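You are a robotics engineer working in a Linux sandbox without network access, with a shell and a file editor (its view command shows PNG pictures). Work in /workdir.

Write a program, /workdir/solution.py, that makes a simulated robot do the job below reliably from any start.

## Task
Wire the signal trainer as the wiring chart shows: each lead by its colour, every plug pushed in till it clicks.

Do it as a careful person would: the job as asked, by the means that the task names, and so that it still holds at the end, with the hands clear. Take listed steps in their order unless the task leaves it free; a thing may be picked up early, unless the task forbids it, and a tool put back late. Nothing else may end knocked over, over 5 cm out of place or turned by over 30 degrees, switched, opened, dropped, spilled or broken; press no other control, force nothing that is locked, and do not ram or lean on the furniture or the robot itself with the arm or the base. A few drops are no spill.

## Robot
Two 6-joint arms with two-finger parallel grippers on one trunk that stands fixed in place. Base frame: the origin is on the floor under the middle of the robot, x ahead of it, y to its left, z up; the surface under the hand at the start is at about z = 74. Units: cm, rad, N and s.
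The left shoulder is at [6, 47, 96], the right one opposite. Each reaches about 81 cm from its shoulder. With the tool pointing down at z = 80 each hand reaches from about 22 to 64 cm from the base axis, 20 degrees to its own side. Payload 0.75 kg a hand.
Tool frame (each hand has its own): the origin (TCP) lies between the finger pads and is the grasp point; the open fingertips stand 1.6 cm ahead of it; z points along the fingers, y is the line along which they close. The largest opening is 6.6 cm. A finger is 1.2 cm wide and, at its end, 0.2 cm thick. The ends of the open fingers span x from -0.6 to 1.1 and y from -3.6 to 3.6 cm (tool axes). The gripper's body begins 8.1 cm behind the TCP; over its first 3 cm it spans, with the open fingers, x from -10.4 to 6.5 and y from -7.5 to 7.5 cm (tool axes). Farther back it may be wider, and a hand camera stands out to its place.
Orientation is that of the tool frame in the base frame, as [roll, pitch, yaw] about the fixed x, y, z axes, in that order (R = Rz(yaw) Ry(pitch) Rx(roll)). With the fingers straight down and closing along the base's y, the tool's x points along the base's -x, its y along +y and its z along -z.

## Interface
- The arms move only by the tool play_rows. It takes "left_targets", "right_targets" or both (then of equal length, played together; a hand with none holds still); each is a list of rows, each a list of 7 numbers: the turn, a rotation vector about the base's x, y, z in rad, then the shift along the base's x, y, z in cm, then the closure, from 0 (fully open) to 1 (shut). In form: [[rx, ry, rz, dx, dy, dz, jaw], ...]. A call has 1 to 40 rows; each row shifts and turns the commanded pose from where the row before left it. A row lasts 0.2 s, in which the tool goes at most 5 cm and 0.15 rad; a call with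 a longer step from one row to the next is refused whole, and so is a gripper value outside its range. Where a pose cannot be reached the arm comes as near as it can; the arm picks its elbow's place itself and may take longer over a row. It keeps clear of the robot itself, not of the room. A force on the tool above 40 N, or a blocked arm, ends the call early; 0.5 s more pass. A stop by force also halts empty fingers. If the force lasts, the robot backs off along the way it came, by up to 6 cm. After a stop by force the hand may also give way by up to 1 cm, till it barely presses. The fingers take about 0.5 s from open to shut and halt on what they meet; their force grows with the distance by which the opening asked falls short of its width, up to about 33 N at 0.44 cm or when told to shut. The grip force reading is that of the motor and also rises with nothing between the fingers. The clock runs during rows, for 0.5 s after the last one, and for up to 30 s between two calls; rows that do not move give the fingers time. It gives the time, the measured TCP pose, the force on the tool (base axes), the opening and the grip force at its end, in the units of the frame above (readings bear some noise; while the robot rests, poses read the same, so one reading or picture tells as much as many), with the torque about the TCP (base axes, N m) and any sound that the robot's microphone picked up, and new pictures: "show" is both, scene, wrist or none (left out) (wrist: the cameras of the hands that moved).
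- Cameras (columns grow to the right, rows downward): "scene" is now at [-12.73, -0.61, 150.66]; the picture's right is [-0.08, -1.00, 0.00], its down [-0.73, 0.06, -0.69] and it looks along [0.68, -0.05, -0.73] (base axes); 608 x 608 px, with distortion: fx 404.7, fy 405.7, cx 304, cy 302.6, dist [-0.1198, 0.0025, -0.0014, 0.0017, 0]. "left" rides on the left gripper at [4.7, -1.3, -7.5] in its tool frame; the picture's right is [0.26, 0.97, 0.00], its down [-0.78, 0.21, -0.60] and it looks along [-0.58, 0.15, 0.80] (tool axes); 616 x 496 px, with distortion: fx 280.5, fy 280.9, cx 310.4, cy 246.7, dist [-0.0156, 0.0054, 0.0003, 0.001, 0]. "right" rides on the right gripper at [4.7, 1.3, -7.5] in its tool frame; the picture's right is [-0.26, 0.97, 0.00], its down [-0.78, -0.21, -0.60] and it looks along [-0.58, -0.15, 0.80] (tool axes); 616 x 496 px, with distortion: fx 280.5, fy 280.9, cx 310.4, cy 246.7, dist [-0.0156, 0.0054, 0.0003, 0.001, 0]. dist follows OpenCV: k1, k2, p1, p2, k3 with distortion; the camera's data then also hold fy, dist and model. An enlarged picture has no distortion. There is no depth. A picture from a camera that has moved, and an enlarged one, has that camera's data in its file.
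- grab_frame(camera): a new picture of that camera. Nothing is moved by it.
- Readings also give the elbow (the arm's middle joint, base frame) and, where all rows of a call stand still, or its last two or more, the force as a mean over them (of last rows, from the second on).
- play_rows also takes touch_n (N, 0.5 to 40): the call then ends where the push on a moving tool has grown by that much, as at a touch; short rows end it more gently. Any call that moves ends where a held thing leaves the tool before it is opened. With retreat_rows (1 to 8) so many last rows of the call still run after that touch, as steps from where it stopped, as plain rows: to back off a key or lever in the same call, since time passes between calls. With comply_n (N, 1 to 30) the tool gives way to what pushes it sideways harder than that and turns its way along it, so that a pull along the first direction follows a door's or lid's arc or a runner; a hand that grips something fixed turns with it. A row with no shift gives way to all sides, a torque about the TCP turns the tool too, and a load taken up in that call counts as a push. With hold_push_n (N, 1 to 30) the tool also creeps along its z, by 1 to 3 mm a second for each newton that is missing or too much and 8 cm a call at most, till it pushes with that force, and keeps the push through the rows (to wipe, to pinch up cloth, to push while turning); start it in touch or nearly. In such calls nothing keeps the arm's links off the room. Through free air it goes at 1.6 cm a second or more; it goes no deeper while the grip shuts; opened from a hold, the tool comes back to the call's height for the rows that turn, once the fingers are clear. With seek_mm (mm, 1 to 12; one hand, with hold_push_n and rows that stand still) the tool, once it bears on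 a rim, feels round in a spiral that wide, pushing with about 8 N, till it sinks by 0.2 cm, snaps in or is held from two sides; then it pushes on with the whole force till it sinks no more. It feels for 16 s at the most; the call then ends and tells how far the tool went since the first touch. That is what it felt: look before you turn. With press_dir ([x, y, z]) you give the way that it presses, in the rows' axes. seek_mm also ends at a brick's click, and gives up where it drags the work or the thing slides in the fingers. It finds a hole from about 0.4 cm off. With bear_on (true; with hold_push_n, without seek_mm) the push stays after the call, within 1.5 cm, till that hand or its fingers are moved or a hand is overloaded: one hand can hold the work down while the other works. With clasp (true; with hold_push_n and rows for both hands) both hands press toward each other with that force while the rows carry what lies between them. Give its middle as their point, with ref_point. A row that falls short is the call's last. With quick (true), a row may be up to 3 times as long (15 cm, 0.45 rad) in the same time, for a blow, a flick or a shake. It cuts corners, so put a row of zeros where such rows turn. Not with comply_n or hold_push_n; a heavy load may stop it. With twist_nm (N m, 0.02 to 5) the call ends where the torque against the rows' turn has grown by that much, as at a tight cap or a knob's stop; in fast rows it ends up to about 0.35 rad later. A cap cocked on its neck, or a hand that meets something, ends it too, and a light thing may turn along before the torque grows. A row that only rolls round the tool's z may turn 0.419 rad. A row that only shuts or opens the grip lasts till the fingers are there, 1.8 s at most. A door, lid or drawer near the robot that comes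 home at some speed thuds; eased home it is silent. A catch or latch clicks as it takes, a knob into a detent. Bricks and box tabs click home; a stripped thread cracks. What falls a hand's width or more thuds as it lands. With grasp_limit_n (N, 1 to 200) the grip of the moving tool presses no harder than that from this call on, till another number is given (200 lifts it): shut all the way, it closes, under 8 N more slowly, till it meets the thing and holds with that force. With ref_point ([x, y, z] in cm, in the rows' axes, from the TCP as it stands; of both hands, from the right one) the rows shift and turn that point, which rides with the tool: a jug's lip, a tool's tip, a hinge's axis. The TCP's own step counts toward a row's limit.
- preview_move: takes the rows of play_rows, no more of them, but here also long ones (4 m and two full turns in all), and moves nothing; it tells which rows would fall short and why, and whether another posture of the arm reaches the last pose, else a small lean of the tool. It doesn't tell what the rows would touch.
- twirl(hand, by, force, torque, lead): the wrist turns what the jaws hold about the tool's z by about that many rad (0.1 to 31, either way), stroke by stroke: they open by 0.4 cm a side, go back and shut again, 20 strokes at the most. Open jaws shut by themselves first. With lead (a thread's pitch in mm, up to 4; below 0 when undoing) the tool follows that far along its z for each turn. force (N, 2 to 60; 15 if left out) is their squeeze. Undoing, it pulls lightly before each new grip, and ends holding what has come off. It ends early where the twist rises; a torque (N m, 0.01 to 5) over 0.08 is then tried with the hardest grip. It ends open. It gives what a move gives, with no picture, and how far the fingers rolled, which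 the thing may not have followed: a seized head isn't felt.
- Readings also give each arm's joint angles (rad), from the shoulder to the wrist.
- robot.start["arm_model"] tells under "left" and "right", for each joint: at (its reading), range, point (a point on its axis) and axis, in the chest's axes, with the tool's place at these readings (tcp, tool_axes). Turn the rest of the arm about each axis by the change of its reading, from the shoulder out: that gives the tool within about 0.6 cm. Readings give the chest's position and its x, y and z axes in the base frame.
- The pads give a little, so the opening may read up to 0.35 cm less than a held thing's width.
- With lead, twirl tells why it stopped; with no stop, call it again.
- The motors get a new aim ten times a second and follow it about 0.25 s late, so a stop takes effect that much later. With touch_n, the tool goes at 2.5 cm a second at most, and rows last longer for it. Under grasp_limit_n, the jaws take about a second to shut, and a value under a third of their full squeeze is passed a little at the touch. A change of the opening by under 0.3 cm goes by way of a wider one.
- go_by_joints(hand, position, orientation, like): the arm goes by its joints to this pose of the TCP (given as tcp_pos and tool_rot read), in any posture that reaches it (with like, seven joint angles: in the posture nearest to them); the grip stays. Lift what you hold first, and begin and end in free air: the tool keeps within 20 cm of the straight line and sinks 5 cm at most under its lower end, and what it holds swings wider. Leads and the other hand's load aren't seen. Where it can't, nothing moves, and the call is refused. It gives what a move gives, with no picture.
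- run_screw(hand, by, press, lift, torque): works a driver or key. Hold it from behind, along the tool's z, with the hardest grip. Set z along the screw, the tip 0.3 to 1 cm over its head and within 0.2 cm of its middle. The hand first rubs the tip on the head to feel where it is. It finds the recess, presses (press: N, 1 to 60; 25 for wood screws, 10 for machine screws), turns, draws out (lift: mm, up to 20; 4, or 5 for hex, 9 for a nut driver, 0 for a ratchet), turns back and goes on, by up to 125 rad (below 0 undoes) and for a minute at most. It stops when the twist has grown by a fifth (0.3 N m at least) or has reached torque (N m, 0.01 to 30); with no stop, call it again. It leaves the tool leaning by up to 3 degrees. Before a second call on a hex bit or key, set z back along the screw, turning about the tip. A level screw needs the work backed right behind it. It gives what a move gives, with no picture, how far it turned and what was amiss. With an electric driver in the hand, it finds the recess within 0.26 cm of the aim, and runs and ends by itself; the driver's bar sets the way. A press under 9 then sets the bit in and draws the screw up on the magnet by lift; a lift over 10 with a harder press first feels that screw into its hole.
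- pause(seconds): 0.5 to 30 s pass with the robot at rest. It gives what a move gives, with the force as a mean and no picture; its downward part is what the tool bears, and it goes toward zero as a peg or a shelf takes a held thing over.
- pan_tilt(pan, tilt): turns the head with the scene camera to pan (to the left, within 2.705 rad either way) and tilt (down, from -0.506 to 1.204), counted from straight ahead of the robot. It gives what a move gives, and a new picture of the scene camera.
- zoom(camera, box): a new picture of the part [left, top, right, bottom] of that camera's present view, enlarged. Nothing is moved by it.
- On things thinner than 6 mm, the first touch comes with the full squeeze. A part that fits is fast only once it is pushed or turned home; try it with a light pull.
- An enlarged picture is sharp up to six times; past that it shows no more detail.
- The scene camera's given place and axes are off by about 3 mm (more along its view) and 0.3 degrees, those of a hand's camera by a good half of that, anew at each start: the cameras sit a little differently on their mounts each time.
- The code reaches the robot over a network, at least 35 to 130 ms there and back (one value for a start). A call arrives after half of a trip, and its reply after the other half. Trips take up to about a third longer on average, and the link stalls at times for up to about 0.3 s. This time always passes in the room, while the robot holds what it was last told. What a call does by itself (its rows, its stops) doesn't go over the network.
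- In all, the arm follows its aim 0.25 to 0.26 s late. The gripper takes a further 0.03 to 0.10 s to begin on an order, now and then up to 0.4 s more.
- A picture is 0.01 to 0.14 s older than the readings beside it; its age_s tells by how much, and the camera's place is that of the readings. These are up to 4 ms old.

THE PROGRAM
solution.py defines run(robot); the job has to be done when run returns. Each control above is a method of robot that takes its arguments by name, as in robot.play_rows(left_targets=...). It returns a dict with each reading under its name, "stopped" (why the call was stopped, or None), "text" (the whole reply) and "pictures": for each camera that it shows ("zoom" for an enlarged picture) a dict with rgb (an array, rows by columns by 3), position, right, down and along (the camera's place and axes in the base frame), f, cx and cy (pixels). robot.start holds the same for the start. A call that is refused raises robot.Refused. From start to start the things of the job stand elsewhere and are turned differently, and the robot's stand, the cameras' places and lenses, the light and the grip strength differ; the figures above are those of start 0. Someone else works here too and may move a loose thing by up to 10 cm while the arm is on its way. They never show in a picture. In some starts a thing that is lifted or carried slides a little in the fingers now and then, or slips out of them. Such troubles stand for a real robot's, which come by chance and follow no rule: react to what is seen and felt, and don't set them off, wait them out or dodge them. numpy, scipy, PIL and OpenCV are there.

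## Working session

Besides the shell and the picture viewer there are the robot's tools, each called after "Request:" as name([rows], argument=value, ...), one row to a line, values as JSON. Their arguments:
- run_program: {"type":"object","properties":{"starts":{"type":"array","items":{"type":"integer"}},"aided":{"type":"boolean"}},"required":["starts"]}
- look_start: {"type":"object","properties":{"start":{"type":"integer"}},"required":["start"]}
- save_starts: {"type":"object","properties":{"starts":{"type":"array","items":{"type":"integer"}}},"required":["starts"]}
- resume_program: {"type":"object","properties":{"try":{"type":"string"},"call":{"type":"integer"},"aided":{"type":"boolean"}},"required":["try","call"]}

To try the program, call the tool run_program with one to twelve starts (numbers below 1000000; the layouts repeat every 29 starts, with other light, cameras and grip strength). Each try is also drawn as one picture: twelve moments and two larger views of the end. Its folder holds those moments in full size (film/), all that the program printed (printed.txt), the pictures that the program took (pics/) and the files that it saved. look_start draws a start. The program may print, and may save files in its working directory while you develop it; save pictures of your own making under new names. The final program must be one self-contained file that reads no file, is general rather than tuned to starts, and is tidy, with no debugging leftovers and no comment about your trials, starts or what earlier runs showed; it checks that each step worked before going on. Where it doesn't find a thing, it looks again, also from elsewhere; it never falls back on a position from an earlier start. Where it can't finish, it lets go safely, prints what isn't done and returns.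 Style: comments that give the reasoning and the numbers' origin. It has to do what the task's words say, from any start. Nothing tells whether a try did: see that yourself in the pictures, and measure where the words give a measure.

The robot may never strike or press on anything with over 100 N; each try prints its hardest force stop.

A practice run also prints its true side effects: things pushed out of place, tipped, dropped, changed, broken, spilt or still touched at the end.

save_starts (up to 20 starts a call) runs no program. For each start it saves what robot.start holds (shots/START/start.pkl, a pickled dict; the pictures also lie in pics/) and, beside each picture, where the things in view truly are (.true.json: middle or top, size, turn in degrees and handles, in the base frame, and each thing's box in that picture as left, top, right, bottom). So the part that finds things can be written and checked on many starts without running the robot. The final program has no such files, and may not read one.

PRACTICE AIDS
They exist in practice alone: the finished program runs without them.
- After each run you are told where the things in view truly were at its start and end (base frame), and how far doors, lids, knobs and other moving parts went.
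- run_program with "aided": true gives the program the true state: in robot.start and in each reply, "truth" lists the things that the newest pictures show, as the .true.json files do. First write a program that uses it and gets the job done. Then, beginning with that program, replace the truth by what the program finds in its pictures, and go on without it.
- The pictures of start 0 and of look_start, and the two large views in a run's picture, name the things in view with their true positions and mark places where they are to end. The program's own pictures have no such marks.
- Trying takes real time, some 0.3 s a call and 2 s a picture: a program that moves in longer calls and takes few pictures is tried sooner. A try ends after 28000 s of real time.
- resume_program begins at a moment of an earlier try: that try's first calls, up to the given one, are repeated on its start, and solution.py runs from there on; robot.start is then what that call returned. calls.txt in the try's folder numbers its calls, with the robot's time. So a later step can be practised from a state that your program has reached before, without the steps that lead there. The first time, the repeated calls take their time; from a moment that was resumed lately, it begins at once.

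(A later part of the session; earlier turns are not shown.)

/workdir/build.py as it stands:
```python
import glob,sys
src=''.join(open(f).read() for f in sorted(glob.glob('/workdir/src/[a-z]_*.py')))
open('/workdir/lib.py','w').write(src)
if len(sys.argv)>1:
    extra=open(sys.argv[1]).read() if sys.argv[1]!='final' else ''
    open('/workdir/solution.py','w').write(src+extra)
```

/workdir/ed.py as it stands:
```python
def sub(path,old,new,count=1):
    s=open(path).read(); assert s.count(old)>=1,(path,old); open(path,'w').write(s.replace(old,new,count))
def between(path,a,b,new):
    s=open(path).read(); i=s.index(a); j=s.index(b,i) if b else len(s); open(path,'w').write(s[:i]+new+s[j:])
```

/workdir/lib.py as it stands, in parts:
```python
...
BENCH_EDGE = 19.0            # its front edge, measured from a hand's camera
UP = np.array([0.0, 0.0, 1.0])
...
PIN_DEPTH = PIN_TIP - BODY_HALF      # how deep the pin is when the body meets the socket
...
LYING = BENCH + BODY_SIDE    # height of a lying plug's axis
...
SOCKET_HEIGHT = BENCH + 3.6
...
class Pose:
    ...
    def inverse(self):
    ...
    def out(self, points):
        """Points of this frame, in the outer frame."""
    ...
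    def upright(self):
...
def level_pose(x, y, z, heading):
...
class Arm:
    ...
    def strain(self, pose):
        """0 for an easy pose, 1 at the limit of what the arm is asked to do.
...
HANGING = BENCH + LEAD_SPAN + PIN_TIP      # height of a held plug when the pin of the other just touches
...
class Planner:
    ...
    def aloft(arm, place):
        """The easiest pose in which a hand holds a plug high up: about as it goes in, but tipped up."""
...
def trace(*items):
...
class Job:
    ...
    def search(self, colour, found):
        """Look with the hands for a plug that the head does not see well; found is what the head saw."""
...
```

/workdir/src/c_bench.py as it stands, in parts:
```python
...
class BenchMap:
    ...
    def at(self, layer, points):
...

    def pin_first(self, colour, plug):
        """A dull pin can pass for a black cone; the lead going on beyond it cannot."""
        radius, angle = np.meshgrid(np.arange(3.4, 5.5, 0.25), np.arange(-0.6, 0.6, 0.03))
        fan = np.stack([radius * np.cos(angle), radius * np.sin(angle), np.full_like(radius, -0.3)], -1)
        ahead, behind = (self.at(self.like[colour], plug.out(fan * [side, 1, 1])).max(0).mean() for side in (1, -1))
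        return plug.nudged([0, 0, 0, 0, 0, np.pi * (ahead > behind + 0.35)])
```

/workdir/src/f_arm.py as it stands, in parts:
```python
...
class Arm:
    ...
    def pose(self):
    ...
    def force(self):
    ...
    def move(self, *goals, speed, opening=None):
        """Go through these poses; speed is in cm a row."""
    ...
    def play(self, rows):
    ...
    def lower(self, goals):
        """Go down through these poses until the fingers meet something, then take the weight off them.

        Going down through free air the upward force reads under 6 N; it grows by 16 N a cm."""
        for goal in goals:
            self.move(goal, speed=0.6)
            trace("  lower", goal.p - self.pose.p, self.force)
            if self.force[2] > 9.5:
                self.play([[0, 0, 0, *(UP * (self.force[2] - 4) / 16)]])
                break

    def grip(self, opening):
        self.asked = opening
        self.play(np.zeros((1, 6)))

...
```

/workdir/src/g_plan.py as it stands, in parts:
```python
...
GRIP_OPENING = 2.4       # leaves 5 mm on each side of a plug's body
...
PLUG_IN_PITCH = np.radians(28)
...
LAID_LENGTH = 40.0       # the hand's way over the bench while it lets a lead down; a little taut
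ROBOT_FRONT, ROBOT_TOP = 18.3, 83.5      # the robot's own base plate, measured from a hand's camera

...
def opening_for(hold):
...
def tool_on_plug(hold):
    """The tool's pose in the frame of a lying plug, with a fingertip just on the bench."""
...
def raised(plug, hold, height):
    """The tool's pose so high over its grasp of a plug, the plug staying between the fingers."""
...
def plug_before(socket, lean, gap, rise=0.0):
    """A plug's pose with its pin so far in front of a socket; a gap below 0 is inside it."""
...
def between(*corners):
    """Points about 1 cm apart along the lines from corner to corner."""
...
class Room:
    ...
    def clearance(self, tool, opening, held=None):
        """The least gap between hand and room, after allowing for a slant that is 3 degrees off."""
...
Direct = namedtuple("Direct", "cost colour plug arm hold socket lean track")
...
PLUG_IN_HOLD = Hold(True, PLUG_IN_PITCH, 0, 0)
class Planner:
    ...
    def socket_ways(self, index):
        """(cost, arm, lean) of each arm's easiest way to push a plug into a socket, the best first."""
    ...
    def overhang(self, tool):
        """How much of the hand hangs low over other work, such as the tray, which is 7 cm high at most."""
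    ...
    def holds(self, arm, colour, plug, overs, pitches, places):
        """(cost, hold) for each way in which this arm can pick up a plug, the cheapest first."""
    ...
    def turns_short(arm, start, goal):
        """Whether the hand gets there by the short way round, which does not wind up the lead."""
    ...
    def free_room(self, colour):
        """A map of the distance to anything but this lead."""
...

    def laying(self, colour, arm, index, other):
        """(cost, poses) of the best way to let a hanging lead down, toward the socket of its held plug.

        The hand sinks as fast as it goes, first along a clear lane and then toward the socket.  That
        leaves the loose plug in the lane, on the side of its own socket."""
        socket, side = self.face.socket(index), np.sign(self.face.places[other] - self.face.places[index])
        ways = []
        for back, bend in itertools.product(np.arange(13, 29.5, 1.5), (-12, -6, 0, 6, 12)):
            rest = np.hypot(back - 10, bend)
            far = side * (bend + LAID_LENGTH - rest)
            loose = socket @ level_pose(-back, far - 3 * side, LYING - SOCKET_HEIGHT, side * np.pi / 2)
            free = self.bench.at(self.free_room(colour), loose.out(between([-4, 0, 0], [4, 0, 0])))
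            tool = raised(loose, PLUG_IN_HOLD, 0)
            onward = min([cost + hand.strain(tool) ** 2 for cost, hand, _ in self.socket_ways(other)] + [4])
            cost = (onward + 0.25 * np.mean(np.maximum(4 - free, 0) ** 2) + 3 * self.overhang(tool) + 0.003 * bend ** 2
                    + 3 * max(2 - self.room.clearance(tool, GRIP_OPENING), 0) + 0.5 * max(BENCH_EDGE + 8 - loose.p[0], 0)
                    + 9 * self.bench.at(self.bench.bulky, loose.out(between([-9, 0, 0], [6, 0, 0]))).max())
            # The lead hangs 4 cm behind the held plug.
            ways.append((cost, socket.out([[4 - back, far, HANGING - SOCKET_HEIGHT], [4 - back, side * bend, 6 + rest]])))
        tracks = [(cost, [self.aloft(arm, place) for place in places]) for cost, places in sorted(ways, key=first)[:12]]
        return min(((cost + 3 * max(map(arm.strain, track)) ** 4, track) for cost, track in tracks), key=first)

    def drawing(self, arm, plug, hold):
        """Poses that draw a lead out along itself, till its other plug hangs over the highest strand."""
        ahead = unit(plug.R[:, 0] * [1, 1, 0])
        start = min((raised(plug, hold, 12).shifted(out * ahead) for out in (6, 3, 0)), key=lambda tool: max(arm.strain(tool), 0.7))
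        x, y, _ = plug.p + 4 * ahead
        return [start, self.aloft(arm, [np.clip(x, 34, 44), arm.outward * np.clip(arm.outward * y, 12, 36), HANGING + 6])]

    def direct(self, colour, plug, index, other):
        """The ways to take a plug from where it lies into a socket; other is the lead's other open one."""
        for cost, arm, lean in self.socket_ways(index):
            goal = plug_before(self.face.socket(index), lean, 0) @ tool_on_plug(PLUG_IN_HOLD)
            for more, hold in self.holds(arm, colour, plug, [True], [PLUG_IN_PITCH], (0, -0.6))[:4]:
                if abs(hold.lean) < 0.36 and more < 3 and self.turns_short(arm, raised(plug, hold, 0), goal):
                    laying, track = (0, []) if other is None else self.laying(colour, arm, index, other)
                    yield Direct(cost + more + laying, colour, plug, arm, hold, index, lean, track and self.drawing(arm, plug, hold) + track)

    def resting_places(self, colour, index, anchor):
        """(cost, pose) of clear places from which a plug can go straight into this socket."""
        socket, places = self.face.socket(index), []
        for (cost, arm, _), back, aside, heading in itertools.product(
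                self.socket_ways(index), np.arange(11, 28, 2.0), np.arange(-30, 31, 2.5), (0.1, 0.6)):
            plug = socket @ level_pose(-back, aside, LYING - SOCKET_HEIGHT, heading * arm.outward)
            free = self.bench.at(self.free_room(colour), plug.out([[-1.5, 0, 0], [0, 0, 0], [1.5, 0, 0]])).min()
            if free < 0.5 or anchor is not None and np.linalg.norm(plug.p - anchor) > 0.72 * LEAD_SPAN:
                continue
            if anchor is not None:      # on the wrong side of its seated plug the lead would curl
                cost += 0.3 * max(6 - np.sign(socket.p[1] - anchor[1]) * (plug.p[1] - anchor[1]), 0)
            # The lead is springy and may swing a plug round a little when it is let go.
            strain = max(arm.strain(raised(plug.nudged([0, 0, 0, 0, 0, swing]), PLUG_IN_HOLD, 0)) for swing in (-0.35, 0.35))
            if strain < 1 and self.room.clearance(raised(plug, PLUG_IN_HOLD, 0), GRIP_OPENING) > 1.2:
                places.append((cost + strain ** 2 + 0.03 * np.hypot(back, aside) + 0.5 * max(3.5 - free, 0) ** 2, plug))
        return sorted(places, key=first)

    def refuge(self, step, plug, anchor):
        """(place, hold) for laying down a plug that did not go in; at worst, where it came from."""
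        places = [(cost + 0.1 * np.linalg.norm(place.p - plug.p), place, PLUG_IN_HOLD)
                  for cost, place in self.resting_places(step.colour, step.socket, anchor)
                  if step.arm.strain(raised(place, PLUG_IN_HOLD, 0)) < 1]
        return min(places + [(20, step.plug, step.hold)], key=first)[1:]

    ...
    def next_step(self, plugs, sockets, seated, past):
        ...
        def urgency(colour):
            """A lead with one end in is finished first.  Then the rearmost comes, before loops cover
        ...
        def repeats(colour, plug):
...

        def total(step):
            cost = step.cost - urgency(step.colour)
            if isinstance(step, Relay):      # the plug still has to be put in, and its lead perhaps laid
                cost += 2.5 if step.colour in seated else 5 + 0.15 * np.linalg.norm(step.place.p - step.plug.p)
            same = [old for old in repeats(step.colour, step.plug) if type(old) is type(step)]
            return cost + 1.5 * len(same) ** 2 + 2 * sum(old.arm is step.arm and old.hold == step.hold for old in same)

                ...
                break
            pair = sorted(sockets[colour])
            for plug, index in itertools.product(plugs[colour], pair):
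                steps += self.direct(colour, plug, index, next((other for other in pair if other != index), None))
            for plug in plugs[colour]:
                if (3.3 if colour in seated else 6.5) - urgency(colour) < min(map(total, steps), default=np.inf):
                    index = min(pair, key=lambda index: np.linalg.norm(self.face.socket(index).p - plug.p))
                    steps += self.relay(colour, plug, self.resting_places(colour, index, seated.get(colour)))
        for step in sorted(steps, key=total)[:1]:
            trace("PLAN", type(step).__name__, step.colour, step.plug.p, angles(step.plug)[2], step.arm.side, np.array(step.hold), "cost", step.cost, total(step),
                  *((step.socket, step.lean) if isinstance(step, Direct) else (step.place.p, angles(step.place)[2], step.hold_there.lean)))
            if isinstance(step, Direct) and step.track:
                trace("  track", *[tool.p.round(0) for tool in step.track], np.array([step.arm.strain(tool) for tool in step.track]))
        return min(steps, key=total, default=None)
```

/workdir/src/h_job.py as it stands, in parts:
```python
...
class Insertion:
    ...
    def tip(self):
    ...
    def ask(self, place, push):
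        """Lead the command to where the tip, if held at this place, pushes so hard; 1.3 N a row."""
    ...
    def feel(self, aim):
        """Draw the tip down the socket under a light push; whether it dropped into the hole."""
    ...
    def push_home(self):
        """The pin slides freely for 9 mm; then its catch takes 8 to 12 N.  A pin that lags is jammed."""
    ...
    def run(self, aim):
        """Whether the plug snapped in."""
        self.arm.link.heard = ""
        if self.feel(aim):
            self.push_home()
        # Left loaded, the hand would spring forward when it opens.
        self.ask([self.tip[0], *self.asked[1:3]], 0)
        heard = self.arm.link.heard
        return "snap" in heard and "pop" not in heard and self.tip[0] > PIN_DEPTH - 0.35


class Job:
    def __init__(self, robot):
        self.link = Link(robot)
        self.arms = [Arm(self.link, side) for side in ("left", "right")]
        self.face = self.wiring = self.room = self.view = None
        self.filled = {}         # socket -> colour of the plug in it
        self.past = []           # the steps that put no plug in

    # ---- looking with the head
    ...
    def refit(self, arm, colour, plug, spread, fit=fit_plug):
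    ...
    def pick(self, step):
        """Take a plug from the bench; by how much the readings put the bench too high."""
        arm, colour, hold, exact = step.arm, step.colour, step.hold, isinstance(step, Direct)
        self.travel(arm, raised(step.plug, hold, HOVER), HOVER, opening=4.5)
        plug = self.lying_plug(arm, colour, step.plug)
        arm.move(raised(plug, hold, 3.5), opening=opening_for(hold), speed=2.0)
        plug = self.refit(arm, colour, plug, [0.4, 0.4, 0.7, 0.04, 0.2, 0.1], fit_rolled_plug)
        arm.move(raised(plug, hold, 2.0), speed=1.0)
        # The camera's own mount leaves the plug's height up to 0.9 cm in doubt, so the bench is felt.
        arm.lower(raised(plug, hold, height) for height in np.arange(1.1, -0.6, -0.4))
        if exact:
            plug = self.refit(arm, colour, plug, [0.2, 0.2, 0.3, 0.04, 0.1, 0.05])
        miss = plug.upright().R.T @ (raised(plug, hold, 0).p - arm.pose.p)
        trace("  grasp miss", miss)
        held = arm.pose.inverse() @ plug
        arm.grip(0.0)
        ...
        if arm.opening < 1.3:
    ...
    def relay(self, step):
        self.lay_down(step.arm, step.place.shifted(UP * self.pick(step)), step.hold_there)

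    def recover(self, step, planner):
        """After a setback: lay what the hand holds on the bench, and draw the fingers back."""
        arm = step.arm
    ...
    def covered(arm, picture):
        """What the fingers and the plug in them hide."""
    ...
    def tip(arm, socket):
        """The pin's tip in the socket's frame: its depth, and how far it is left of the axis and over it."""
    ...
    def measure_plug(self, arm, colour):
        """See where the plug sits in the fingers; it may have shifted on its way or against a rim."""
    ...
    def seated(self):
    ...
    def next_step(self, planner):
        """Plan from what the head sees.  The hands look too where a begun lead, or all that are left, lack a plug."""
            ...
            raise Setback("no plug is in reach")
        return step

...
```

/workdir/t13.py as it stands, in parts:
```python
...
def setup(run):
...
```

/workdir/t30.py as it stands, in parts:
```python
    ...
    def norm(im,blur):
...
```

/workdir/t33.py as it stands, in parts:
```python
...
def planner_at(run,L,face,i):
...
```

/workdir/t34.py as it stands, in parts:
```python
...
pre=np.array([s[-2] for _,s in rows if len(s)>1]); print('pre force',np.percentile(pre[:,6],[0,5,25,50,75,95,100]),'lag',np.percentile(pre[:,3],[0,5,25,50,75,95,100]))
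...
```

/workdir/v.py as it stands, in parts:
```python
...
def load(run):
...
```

View /tmp/a.png

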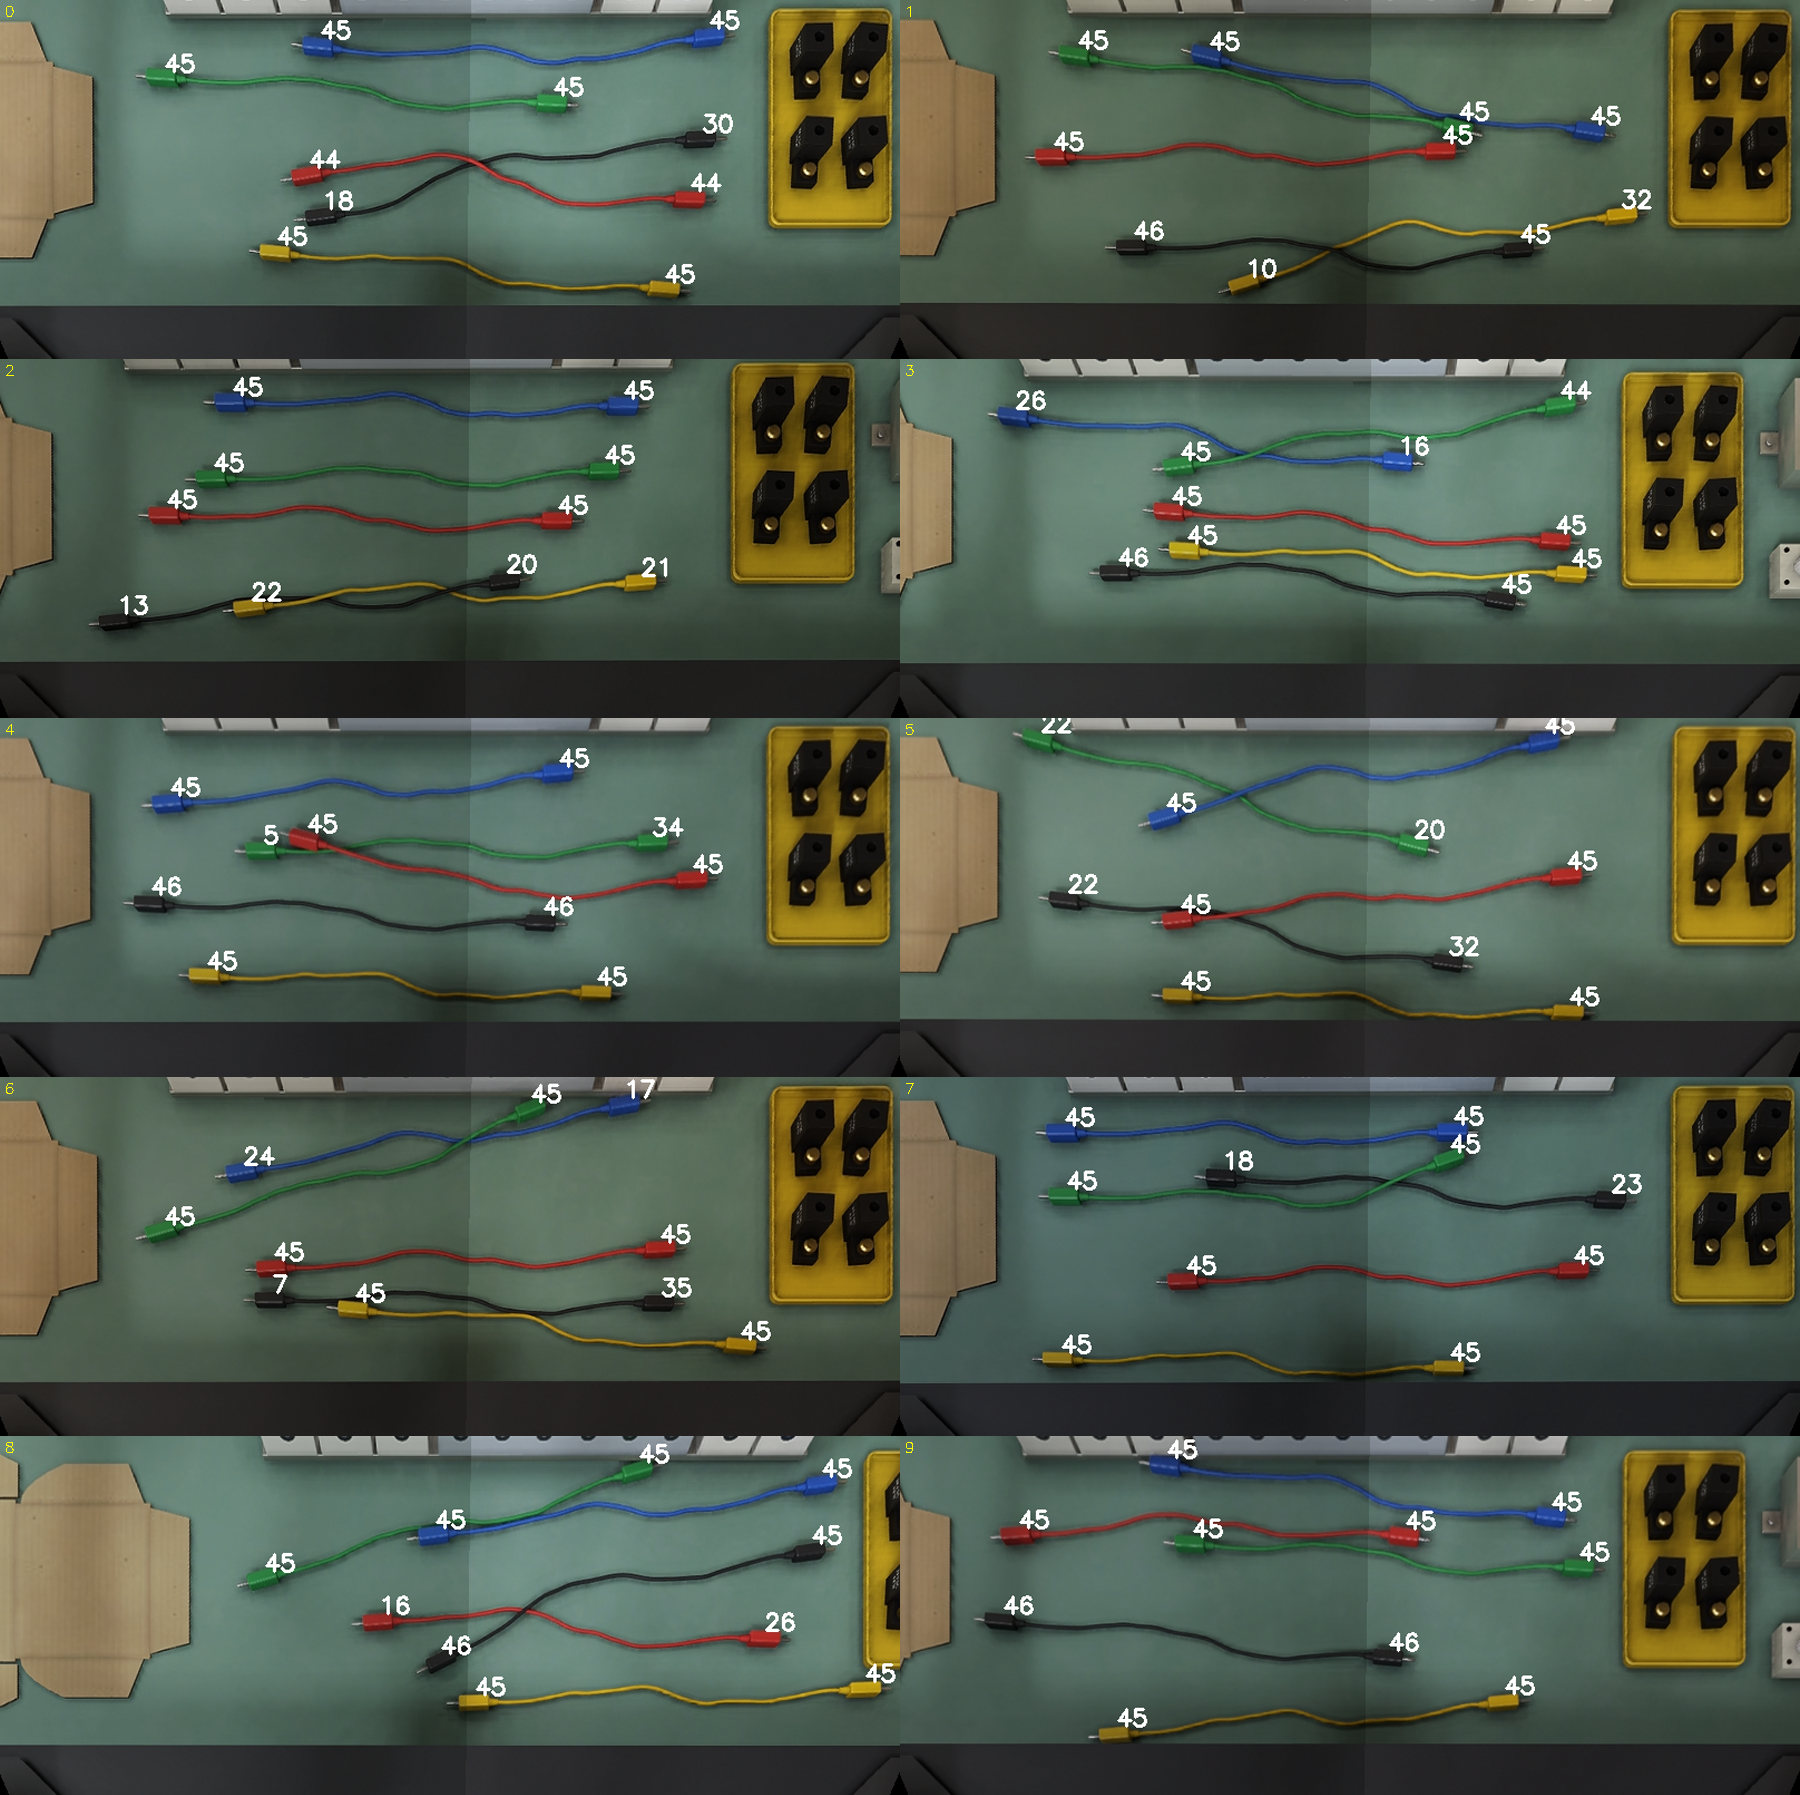

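```bash
cd /workdir; cp -r src src_017; cat src/a_geom.py | sed -n 1,60p; cat > t36.py <<'EOF'
from t33 import *
run='017_start16'; L,face=setup(run); job,pl,plugs,sockets=planner_at(run,L,face,11)
a=job.arms[0]
for z in (HANGING,105):
  for x in (26,30,35,40,45):
    print(z,x,[round(float(a.strain(pl.aloft(a,[x,y,z]))),2) for y in (10,5,0,-3,-6,-9,-12,-15)])
EOF
python3 t36.py
# predicted vs. actual landing in run 017
cat > t37.py <<'EOF'
import glob,re,sys,numpy as np
for d in sorted(glob.glob('runs/'+sys.argv[1])):
    T=open(d+'/trace.txt').read().splitlines(); tr=None
    for l in T:
        if 'PLUGS' in l and tr:
            m=re.search(col+r':(\S+ \S+ \S+)',l); print(d[9:],col,sock,side,'track',tr,'->',m and m[1]); tr=None
        if 'PLAN' in l: w=l.split(); col=w[3]; sock=w[-2]; side='left' if 'left' in l else 'right'
        if '  track' in l: tr=re.findall(r'\[[^\]]*\]',l)[3:-1]
EOF
python3 t37.py '017_start*' | cut -c1-130
```

```text
"""Wire the signal trainer as its chart shows.

The head camera finds the sockets, reads the chart and finds the plugs.  The arms' readings are
off by up to 2 cm and 6 degrees, so a hand's own camera steers every grasp and every insertion.
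Lengths are in cm, angles in rad unless a name or comment says degrees.
"""
import contextlib
import copy
import functools
import itertools
from collections import namedtuple

import cv2
import numpy as np
from scipy.ndimage import gaussian_filter1d, maximum_filter1d
from scipy.optimize import linear_sum_assignment
from scipy.spatial.transform import Rotation

BENCH = 74.0                 # height of the bench, from the job sheet
BENCH_EDGE = 19.0            # its front edge, measured from a hand's camera
UP = np.array([0.0, 0.0, 1.0])

# A plug, measured in enlarged pictures.  Its frame has the origin in the middle of the body and
# x along the pin; the body is a square bar with rounded edges, the lead leaves through a cone.
BODY_HALF, BODY_SIDE, BODY_ROUND = 1.7, 0.65, 0.2
PIN_TIP, PIN_RADIUS, PIN_TAPER, PIN_POINT = 3.1, 0.15, 0.25, 0.07
CONE_END, CONE_WIDE, CONE_NARROW = -2.7, 0.42, 0.28
PIN_DEPTH = PIN_TIP - BODY_HALF      # how deep the pin is when the body meets the socket
LEAD_RADIUS = 0.2
LEAD_SPAN = 45.0             # from plug middle to plug middle with the lead pulled straight
LYING = BENCH + BODY_SIDE    # height of a lying plug's axis

# A socket is a dark disc with a bright ring round its hole, on an upright face of the trainer.
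SOCKET_HEIGHT = BENCH + 3.6
DISC_RADIUS = 0.877
TRAINER_TOP = BENCH + 6.3


# ---------------------------------------------------------------- geometry

def first(items):
    return items[0]


def unit(v):
    return np.asarray(v, float) / np.linalg.norm(v)


def turn(rotvec):
    return Rotation.from_rotvec(rotvec).as_matrix()


def turn_between(start, end):
    """Rotation vector, about the base's axes, that takes one orientation into another."""
    return Rotation.from_matrix(end @ start.T).as_rotvec()


class Pose:
    """A frame: its origin p and its axes as the columns of R."""

122.1 26 [0.5, 0.57, 1.1, 1.44, 1.77, 2.12, 2.46, 2.82]
122.1 30 [0.54, 0.59, 1.12, 1.45, 1.79, 2.13, 2.48, 2.83]
122.1 35 [0.46, 0.67, 1.2, 1.53, 1.86, 2.2, 2.54, 2.89]
122.1 40 [0.41, 0.81, 1.33, 1.65, 1.98, 2.32, 2.66, 3.0]
122.1 45 [0.53, 1.01, 1.51, 1.83, 2.15, 2.48, 2.81, 3.15]
105 26 [0.0, 0.0, 0.3, 0.55, 0.83, 1.22, 1.61, 1.99]
105 30 [0.0, 0.07, 0.35, 0.6, 0.85, 1.24, 1.62, 2.01]
105 35 [0.0, 0.04, 0.46, 0.65, 0.93, 1.31, 1.69, 2.08]
105 40 [0.0, 0.06, 0.63, 0.7, 1.07, 1.44, 1.82, 2.2]
105 45 [0.23, 0.31, 0.77, 0.9, 1.26, 1.62, 1.99, 2.36]
start1 blue 5 left track ['[ 35.  28. 123.]', '[35.  0. 96.]'] -> 0.85(27 24 80)
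start1 green 6 right track ['[ 33. -29. 123.]', '[33. -4. 99.]'] -> 0.81(23 -30 -100)
start1 black 8 right track ['[ 33. -31. 123.]', '[ 33.  -7. 101.]'] -> 0.72(30 -28 -60)
start1 red 4 left track ['[ 35.  33. 123.]', '[36.  5. 96.]'] -> 0.82(28 24 70)
start1 yellow 3 left track ['[ 35.  38. 122.]', '[36. 10. 96.]'] -> 0.92(31 36 70)
start10 blue 5 left track ['[ 34.  27. 123.]', '[34.  1. 97.]'] -> 0.89(33 23 50)
start10 green 6 right track ['[ 33. -29. 123.]', '[33. -4. 99.]'] -> 0.81(31 -23 -50)
start10 red 4 left track ['[ 34.  36. 123.]', '[34. 11. 99.]'] -> 0.90(38 -29 -60),0.89(44
start10 red 4 left track ['[ 34.  36. 123.]', '[34. 11. 99.]'] -> 0.91(27 35 100)
start10 black 8 right track ['[ 33. -31. 123.]', '[ 33.  -7. 101.]'] -> 0.75(26 -32 -80)
start10 yellow 3 left track ['[ 36.  38. 122.]', '[36. 10. 96.]'] -> 0.92(26 29 70)
start11 blue 5 left track ['[ 33.  30. 123.]', '[ 33.   6. 100.]'] -> 0.95(30 20 60)
start11 green 6 right track ['[ 33. -30. 123.]', '[33. -5. 99.]'] -> 0.89(28 -21 -70)
start11 red 4 left track ['[ 33.  30. 123.]', '[33.  5. 99.]'] -> 0.89(27 26 80)
start11 black 8 right track ['[ 33. -32. 123.]', '[ 33.  -8. 101.]'] -> 0.76(26 -32 -80)
start11 yellow 3 left track ['[ 36.  37. 122.]', '[36.  9. 96.]'] -> 0.92(29 29 60)
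start12 blue 5 left track ['[ 37.  34. 123.]', '[37.  6. 96.]'] -> 0.87(30 25 70)
start12 green 6 right track ['[ 44. -32. 122.]', '[44.  1. 91.]'] -> 0.82(39 -15 -40)
start12 red 4 left track ['[ 37.  34. 123.]', '[37.  5. 95.]'] -> 0.84(29 25 70)
start12 black 8 right track ['[ 34. -33. 123.]', '[34. -8. 99.]'] -> 0.68(28 -23 -50)
start12 yellow 3 left track ['[ 35.  37. 122.]', '[36.  9. 96.]'] -> 0.89(29 27 60)
start14 blue 5 left track ['[ 38.  31. 123.]', '[38.  0. 93.]'] -> 0.93(35 29 70)
start14 green 6 right track ['[ 33. -30. 123.]', '[32. -5. 99.]'] -> 0.87(25 -23 -80)
start14 black 8 right track ['[ 33. -32. 123.]', '[ 33.  -8. 101.]'] -> 0.79(24 -23 -70)
start14 red 4 left track ['[ 37.  34. 123.]', '[37.  5. 95.]'] -> 0.91(31 27 60)
start14 yellow 3 left track ['[ 35.  37. 122.]', '[36.  9. 96.]'] -> 0.91(28 28 60)
start15 blue 5 left track ['[ 41.  39. 123.]', '[41.  6. 90.]'] -> 0.79(31 26 50)
start15 red 4 left track ['[ 32.  35. 123.]', '[32. 10. 99.]'] -> 0.88(24 28 70)
start15 green 6 right track ['[ 32. -29. 123.]', '[ 32.  -5. 100.]'] -> 0.68(21 -21 -100)
start16 black 8 right track ['[ 44. -39. 122.]', '[ 44. -12.  97.]'] -> 0.67(36 -32 -50)
start16 green 6 right track ['[ 42. -41. 123.]', '[43. -9. 92.]'] -> 0.78(36 -37 -60)
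start16 yellow 2 right track ['[ 32. -25. 123.]', '[ 32.  -1. 100.]'] -> 0.85(26 -20 -80)
start16 red 4 left track ['[ 32.  24. 123.]', '[ 32.   0. 100.]'] -> 0.90(24 17 50),0.88(40
start16 red 4 left track ['[ 33.  25. 123.]', '[33.  0. 99.]'] -> 0.86(28 17 70)
start17 blue 5 left track ['[ 33.  34. 123.]', '[ 34.  12. 102.]'] -> 0.87(29 30 90)
start17 green 6 right track ['[ 34. -31. 123.]', '[34. -4. 98.]'] -> 0.69(26 -14 40)
start17 red 4 left track ['[ 36.  34. 123.]', '[37.  5. 95.]'] -> 0.88(26 30 80)
start17 black 8 right track ['[ 34. -33. 123.]', '[34. -7. 99.]'] -> 0.71(27 -31 -70)
start18 red 4 left track ['[ 32.  35. 123.]', '[32. 10. 99.]'] -> 0.90(28 34 70)
start18 green 6 right track ['[ 33. -26. 123.]', '[33.  1. 97.]'] -> 0.85(28 -22 -80)
start18 blue 5 left track ['[ 33.  32. 123.]', '[34.  5. 98.]'] -> 0.45(23 17 110)
start18 black 8 right track ['[ 33. -28. 123.]', '[33. -2. 99.]'] -> 0.67(29 -21 -60)
start18 yellow 3 left track ['[ 32.  39. 123.]', '[32. 14. 99.]'] -> 0.88(26 31 60)
start6 red 4 left track ['[ 37.  34. 123.]', '[37.  5. 95.]'] -> 0.85(33 33 70)
start6 green 6 right track ['[ 40. -29. 122.]', '[40.  2. 94.]'] -> 0.86(35 -28 -60)
start6 blue 5 left track ['[ 37.  30. 123.]', '[37.  0. 95.]'] -> 0.83(30 29 90)
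start6 yellow 3 left track ['[ 36.  37. 122.]', '[36.  9. 96.]'] -> 0.88(30 31 70)
start6 black 8 right track ['[ 32. -31. 123.]', '[ 33.  -7. 101.]'] -> 0.77(26 -24 -70)
start8 blue 5 left track ['[ 36.  33. 123.]', '[36.  5. 96.]'] -> 0.84(34 27 50)
start8 green 6 right track ['[ 32. -28. 123.]', '[ 32.  -6. 102.]'] -> 0.88(29 -23 -70)
start8 red 4 left track ['[ 37.  39. 123.]', '[38.  9. 95.]'] -> 0.91(31 29 70)
start8 yellow 3 left track ['[ 36.  42. 123.]', '[36. 14. 96.]'] -> 0.85(28 30 60)
start8 black 8 right track ['[ 33. -27. 123.]', '[ 33.  -3. 100.]'] -> 0.78(28 -19 -60)
start9 blue 5 left track ['[ 41.  39. 123.]', '[41.  5. 90.]'] -> 0.92(35 32 70)
start9 green 6 right track ['[ 32. -29. 123.]', '[ 32.  -5. 100.]'] -> 0.55(22 -22 -100)
start9 yellow 3 left track ['[ 35.  42. 123.]', '[35. 14. 96.]'] -> 0.88(27 31 60)
start9 black 8 right track ['[ 32. -26. 123.]', '[ 32.  -2. 100.]'] -> 0.75(27 -22 -60)
start9 red 4 left track ['[ 37.  39. 123.]', '[37. 10. 95.]'] -> 0.87(30 27 50)
```

```bash
cd /workdir; python3 - <<'EOF'
from v import *
L=load('017_start16'); print([ (i,L[i][2].get('heard')) for i in range(448,455)])
EOF
cat >> t34.py <<'EOF'
for k in (8,10,12):
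    print(k,'free triggers',[(n,int(s[0,0]),j,len(s)) for n,s in rows for j in range(len(s)-2) if s[j,6]-k*s[j,3]>9.5],'pre',np.mean(pre[:,6]-k*pre[:,3]>9.5))
EOF
python3 t34.py | tail -3; grep -h "ask" runs/017_start*/trace.txt | grep snap | awk '{print $6}' | sort | uniq -c
```

```text
[(448, None), (449, None), (450, None), (451, None), (452, 'snap'), (453, 'pop'), (454, None)]
8 free triggers [] pre 0.14553990610328638
10 free triggers [] pre 0.1596244131455399
12 free triggers [] pre 0.19718309859154928
      2 -0.02
      4 -0.04
      2 -0.05
      2 -0.06
      2 -0.1
      2 -0.11
      2 -0.19
     64 0.
      1 0.02
      2 0.04
      4 0.05
      6 0.06
      5 0.07
      3 0.08
      7 0.09
      5 0.1
     16 0.11
      6 0.12
     11 0.13
      4 0.14
      6 0.15
      4 0.17
      4 0.19
      1 0.2
      2 0.21
     55 8.
```

```bash
cd /workdir; python3 - <<'EOF'
from ed import *
# ---- bench: uncovered length
sub('src/c_bench.py','''    def pin_first(self, colour, plug):''','''    def uncovered(self, colour, plug):
        """How far from a plug its lead shows unbroken, that is, before it passes under another."""
        _, pieces = cv2.connectedComponents(np.uint8(self.like[colour] > 0.25))
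        own = np.isin(pieces, self.at(pieces, plug.out([[x, 0, 0] for x in range(-3, 1)]))) & (pieces > 0)
        return np.linalg.norm(self.points[own] - plug.p, axis=1).max(initial=0)

    def pin_first(self, colour, plug):''')
# ---- arm: lower
between('src/f_arm.py','        Going down through free air','    def grip(self','''        Through free air the upward force reads under 6 N and the hand trails by 0.3 cm at most."""
        for goal in goals:
            self.move(goal, speed=0.6)
            trace("  lower", goal.p - self.pose.p, self.force)
            if self.force[2] + 12 * max(self.pose.p[2] - goal.p[2], 0) > 9.5:
                self.play([[0, 0, 0, *(UP * (self.force[2] - 4) / 16)]])      # the arm gives 1 cm for 16 N
                break

''')
# ---- planner
between('src/g_plan.py','    def laying(self','    def drawing(self','''    def laying(self, colour, arm, index, other):
        """(cost, poses) of the best way to let a hanging lead down, toward the socket of its held plug.

        The hand sinks as fast as it goes, first along a clear lane and then toward the socket.  That
        leaves the loose plug in the lane, if it can be on the side of its own socket."""
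        socket, toward = self.face.socket(index), np.sign(self.face.places[other] - self.face.places[index])
        ways = []
        for side, back, bend in itertools.product((1, -1), np.arange(15, 29, 1.5), range(-18, 13, 6)):
            rest = np.hypot(back - TRAIL - 6, bend)
            far = side * (bend + LAID_LENGTH - rest)
            loose = socket @ level_pose(-back, far - 4 * side, LYING - SOCKET_HEIGHT, side * 1.3)
            free = self.bench.at(self.free_room(colour), loose.out(between([-4, 0, 0], [4, 0, 0])))
            tool = raised(loose, PLUG_IN_HOLD, 0)
            onward = min([cost + hand.strain(tool) ** 2 for cost, hand, _ in self.socket_ways(other)] + [4])
            cost = (onward + 5 * (side != toward) + 0.003 * bend ** 2 + 0.25 * np.mean(np.maximum(4 - free, 0) ** 2)
                    + 3 * self.overhang(tool) + 3 * max(2 - self.room.clearance(tool, GRIP_OPENING), 0)
                    + 0.7 * max(BENCH_EDGE + 9 - loose.p[0], 0)
                    + 9 * self.bench.at(self.bench.bulky, loose.out(between([-9, 0, 0], [7, 0, 0]))).max())
            ways.append((cost, socket.out([[TRAIL - back, far, HANGING - SOCKET_HEIGHT], [TRAIL - back, side * bend, 6 + rest]])))
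        best = (np.inf, None)
        for cost, places in sorted(ways, key=first):
            if cost < best[0]:
                track = [self.aloft(arm, place) for place in places]
                best = min(best, (cost + 3 * max(map(arm.strain, track)) ** 4, track), key=first)
        return best

''')
sub('src/g_plan.py','''ROBOT_FRONT, ROBOT_TOP''','''TRAIL = 6.5              # the stiff lead hangs so far behind the plug that is held level
ROBOT_FRONT, ROBOT_TOP''')
between('src/g_plan.py','    def direct(self','        socket, places = self.face.socket(index), []','''    def socket_costs(self, colour, index, other):
        """(cost, arm, lean, track) for each arm's way to a socket; other is the lead's other open one."""
        for cost, arm, lean in self.socket_ways(index):
            laying, track = (0, []) if other is None else self.laying(colour, arm, index, other)
            yield cost + laying, arm, lean, track

    def direct(self, colour, plug, index, other):
        """The ways to take a plug from where it lies into a socket."""
        for cost, arm, lean, track in self.socket_costs(colour, index, other):
            goal = plug_before(self.face.socket(index), lean, 0) @ tool_on_plug(PLUG_IN_HOLD)
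            for more, hold in self.holds(arm, colour, plug, [True], [PLUG_IN_PITCH], (0, -0.6))[:4]:
                if abs(hold.lean) < 0.36 and more < 3 and self.turns_short(arm, raised(plug, hold, 0), goal):
                    yield Direct(cost + more, colour, plug, arm, hold, index, lean, track and self.drawing(arm, plug, hold) + track)

    def resting_places(self, colour, index, other, anchor):
        """(cost, pose) of clear places from which a plug can go straight into this socket."""
''')
sub('src/g_plan.py','''        for (cost, arm, _), back, aside, heading in itertools.product(
                self.socket_ways(index), np.arange''','''        for (cost, arm, *_), back, aside, heading in itertools.product(
                self.socket_costs(colour, index, other), np.arange''')
sub('src/g_plan.py','self.resting_places(step.colour, step.socket, anchor)','self.resting_places(step.colour, step.socket, None, anchor)')
between('src/g_plan.py','        def total(step):','        for step in sorted(steps, key=total)[:1]:','''        def covered(colour, plug):
            """A strand that lies on a lead near its plug would be carried off with it."""
            return 0 if colour in seated else np.interp(self.bench.uncovered(colour, plug), (8, 20, 35, 40), (4, 1, 0.5, 0))

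        def total(step):
            cost = step.cost - urgency(step.colour)
            if isinstance(step, Relay):      # the plug still has to be put in
                cost += 2.5 if step.colour in seated else 4 + 0.15 * np.linalg.norm(step.place.p - step.plug.p)
            same = [old for old in repeats(step.colour, step.plug) if type(old) is type(step)]
            return cost + 1.5 * len(same) ** 2 + 2 * sum(old.arm is step.arm and old.hold == step.hold for old in same)

        best, step = np.inf, None
        for colour in sorted((colour for colour in plugs if plugs[colour]), key=urgency, reverse=True):
            ends = list(itertools.permutations(sockets[colour])) if len(sockets[colour]) > 1 else [(*sockets[colour], None)]
            for kind, plug, (index, other) in itertools.product((Direct, Relay), plugs[colour], ends):
                extra = covered(colour, plug)
                # Planning is slow, so what would not win even in its best case is left out.
                least = min(map(first, self.socket_costs(colour, index, other)), default=np.inf) + extra - urgency(colour)
                if least + (0 if kind is Direct else 3 if colour in seated else 5) < best:
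                    options = (self.direct(colour, plug, index, other) if kind is Direct else
                               self.relay(colour, plug, self.resting_places(colour, index, other, seated.get(colour))))
                    best, step = min([(best, step), *((total(option) + extra, option) for option in options)], key=first)
        steps = [step] if step else []
''')
sub('src/g_plan.py','''"cost", step.cost, total(step),''','''"cost", step.cost, best,''')
sub('src/g_plan.py','''        return min(steps, key=total, default=None)''','''        return step''')
# ---- job
between('src/h_job.py','''        self.arm.link.heard = ""''','class Job:','''        self.arm.link.heard = ""
        # The robot may stop the hardest push just as the catch takes; a stop also unloads the arm.
        with contextlib.suppress(Setback):
            if self.feel(aim):
                self.push_home()
            # Left loaded, the hand would spring forward when it opens.
            self.ask([self.tip[0], *self.asked[1:3]], 0)
        heard = self.arm.link.heard
        return "snap" in heard and "pop" not in heard and self.tip[0] > PIN_DEPTH - 0.35


''')
between('src/h_job.py','''        arm.move(raised(plug, hold, 3.5), opening=opening_for(hold), speed=2.0)''','''        held = arm.pose.inverse() @ plug''','''        for _ in range(2):
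            arm.move(raised(plug, hold, 3.5), opening=opening_for(hold), speed=2.0)
            plug = self.refit(arm, colour, plug, [0.4, 0.4, 0.7, 0.04, 0.2, 0.1], fit_rolled_plug)
            arm.move(raised(plug, hold, 2.0), speed=1.0)
            # The camera's own mount leaves the plug's height up to 0.9 cm in doubt, so the bench is felt.
            arm.lower(raised(plug, hold, height) for height in np.arange(1.1, -0.6, -0.4))
            if exact:
                plug = self.refit(arm, colour, plug, [0.2, 0.2, 0.3, 0.04, 0.1, 0.05])
            miss = plug.upright().R.T @ (raised(plug, hold, 0).p - arm.pose.p)
            trace("  grasp miss", miss)
            # Stopped higher than that, a finger stands on the plug itself or on another lead.
            if miss[2] > -1.0:
                break
''')
sub('src/h_job.py','''        self.pick(step)
        if step.track:''','''        self.pick(step)
        with contextlib.suppress(Setback):      # a strand may still lie across it
            self.measure_plug(arm, step.colour)
        if step.track:''')
EOF
python3 build.py; python3 undef.py; cat > t38.py <<'EOF'
# new planner at logged moments
from t33 import *
run=sys.argv[1]; L,face=setup(run)
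idx=list(map(int,sys.argv[2:])) or [int(re.match(r'\[(\d+)',l)[1]) for l in open(f'runs/{run}/trace.txt') if 'PLAN' in l]
for i in idx:
    job,pl,plugs,sockets=planner_at(run,L,face,i); t=time.time(); print(i,end=' ')
    pl.next_step(plugs,sockets,job.seated(),[]); print('     %.1fs'%(time.time()-t))
EOF
python3 t38.py 017_start16 11 95 200 222 390 627
```

```text
undefined {}
unused []
long lines [(1078, 132), (1094, 132), (1175, 155), (1176, 139), (1178, 133), (1494, 136), (1569, 179)]
11 PLAN Direct blue [ 50.75 -41.62  74.65] -80.0 right [ 1.    0.49 -0.35  0.  ] cost 6.68 6.62 5 -0.09
  track [ 47. -48.  87.] [ 43. -36. 128.] [ 37.  -9. 122.] [ 37. -28. 105.] [0.23 0.   0.43 0.  ]
     2.8s
95 PLAN Direct blue [ 50.75 -41.62  74.65] -80.0 right [ 1.    0.49 -0.35 -0.6 ] cost 6.78 6.72 5 -0.09
  track [ 47. -47.  87.] [ 43. -36. 128.] [ 37.  -9. 122.] [ 37. -28. 105.] [0.22 0.   0.43 0.  ]
     2.1s
200 PLAN Relay blue [45.    1.75 74.65] 100.0 right [0.   0.49 0.17 0.  ] cost 7.17 14.17 [42.74 -7.79 74.65] -5.7 0.0
     8.5s
222 PLAN Direct blue [40.25 12.88 74.65] 40.0 left [1.   0.49 0.   0.  ] cost 5.29 10.53 1 0.0
  track [44. 16. 87.] [ 42.  15. 128.] [ 37.  10. 122.] [ 37.  29. 105.] [0.   0.52 0.43 0.  ]
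     1.9s
390 PLAN Direct blue [40.   14.5  74.65] 40.0 left [1.   0.49 0.   0.  ] cost 5.3 12.71 1 0.0
  track [44. 18. 87.] [ 42.  17. 128.] [ 37.  10. 122.] [ 37.  29. 105.] [0.   0.38 0.43 0.  ]
     1.2s
627 PLAN Direct blue [40.75 -7.38 74.65] 0.0 right [1.   0.49 0.   0.  ] cost 5.14 13.02 5 -0.09
  track [46. -7. 87.] [ 43. -12. 128.] [ 37.  -9. 122.] [ 37. -28. 105.] [0.26 0.83 0.43 0.  ]
     0.6s
```

```bash
cd /workdir; python3 build.py dev.py; python3 -c "import solution"; df -h /workdir | tail -1
```

```text
/dev/vda        252G  6.5G   75G   8% /
```

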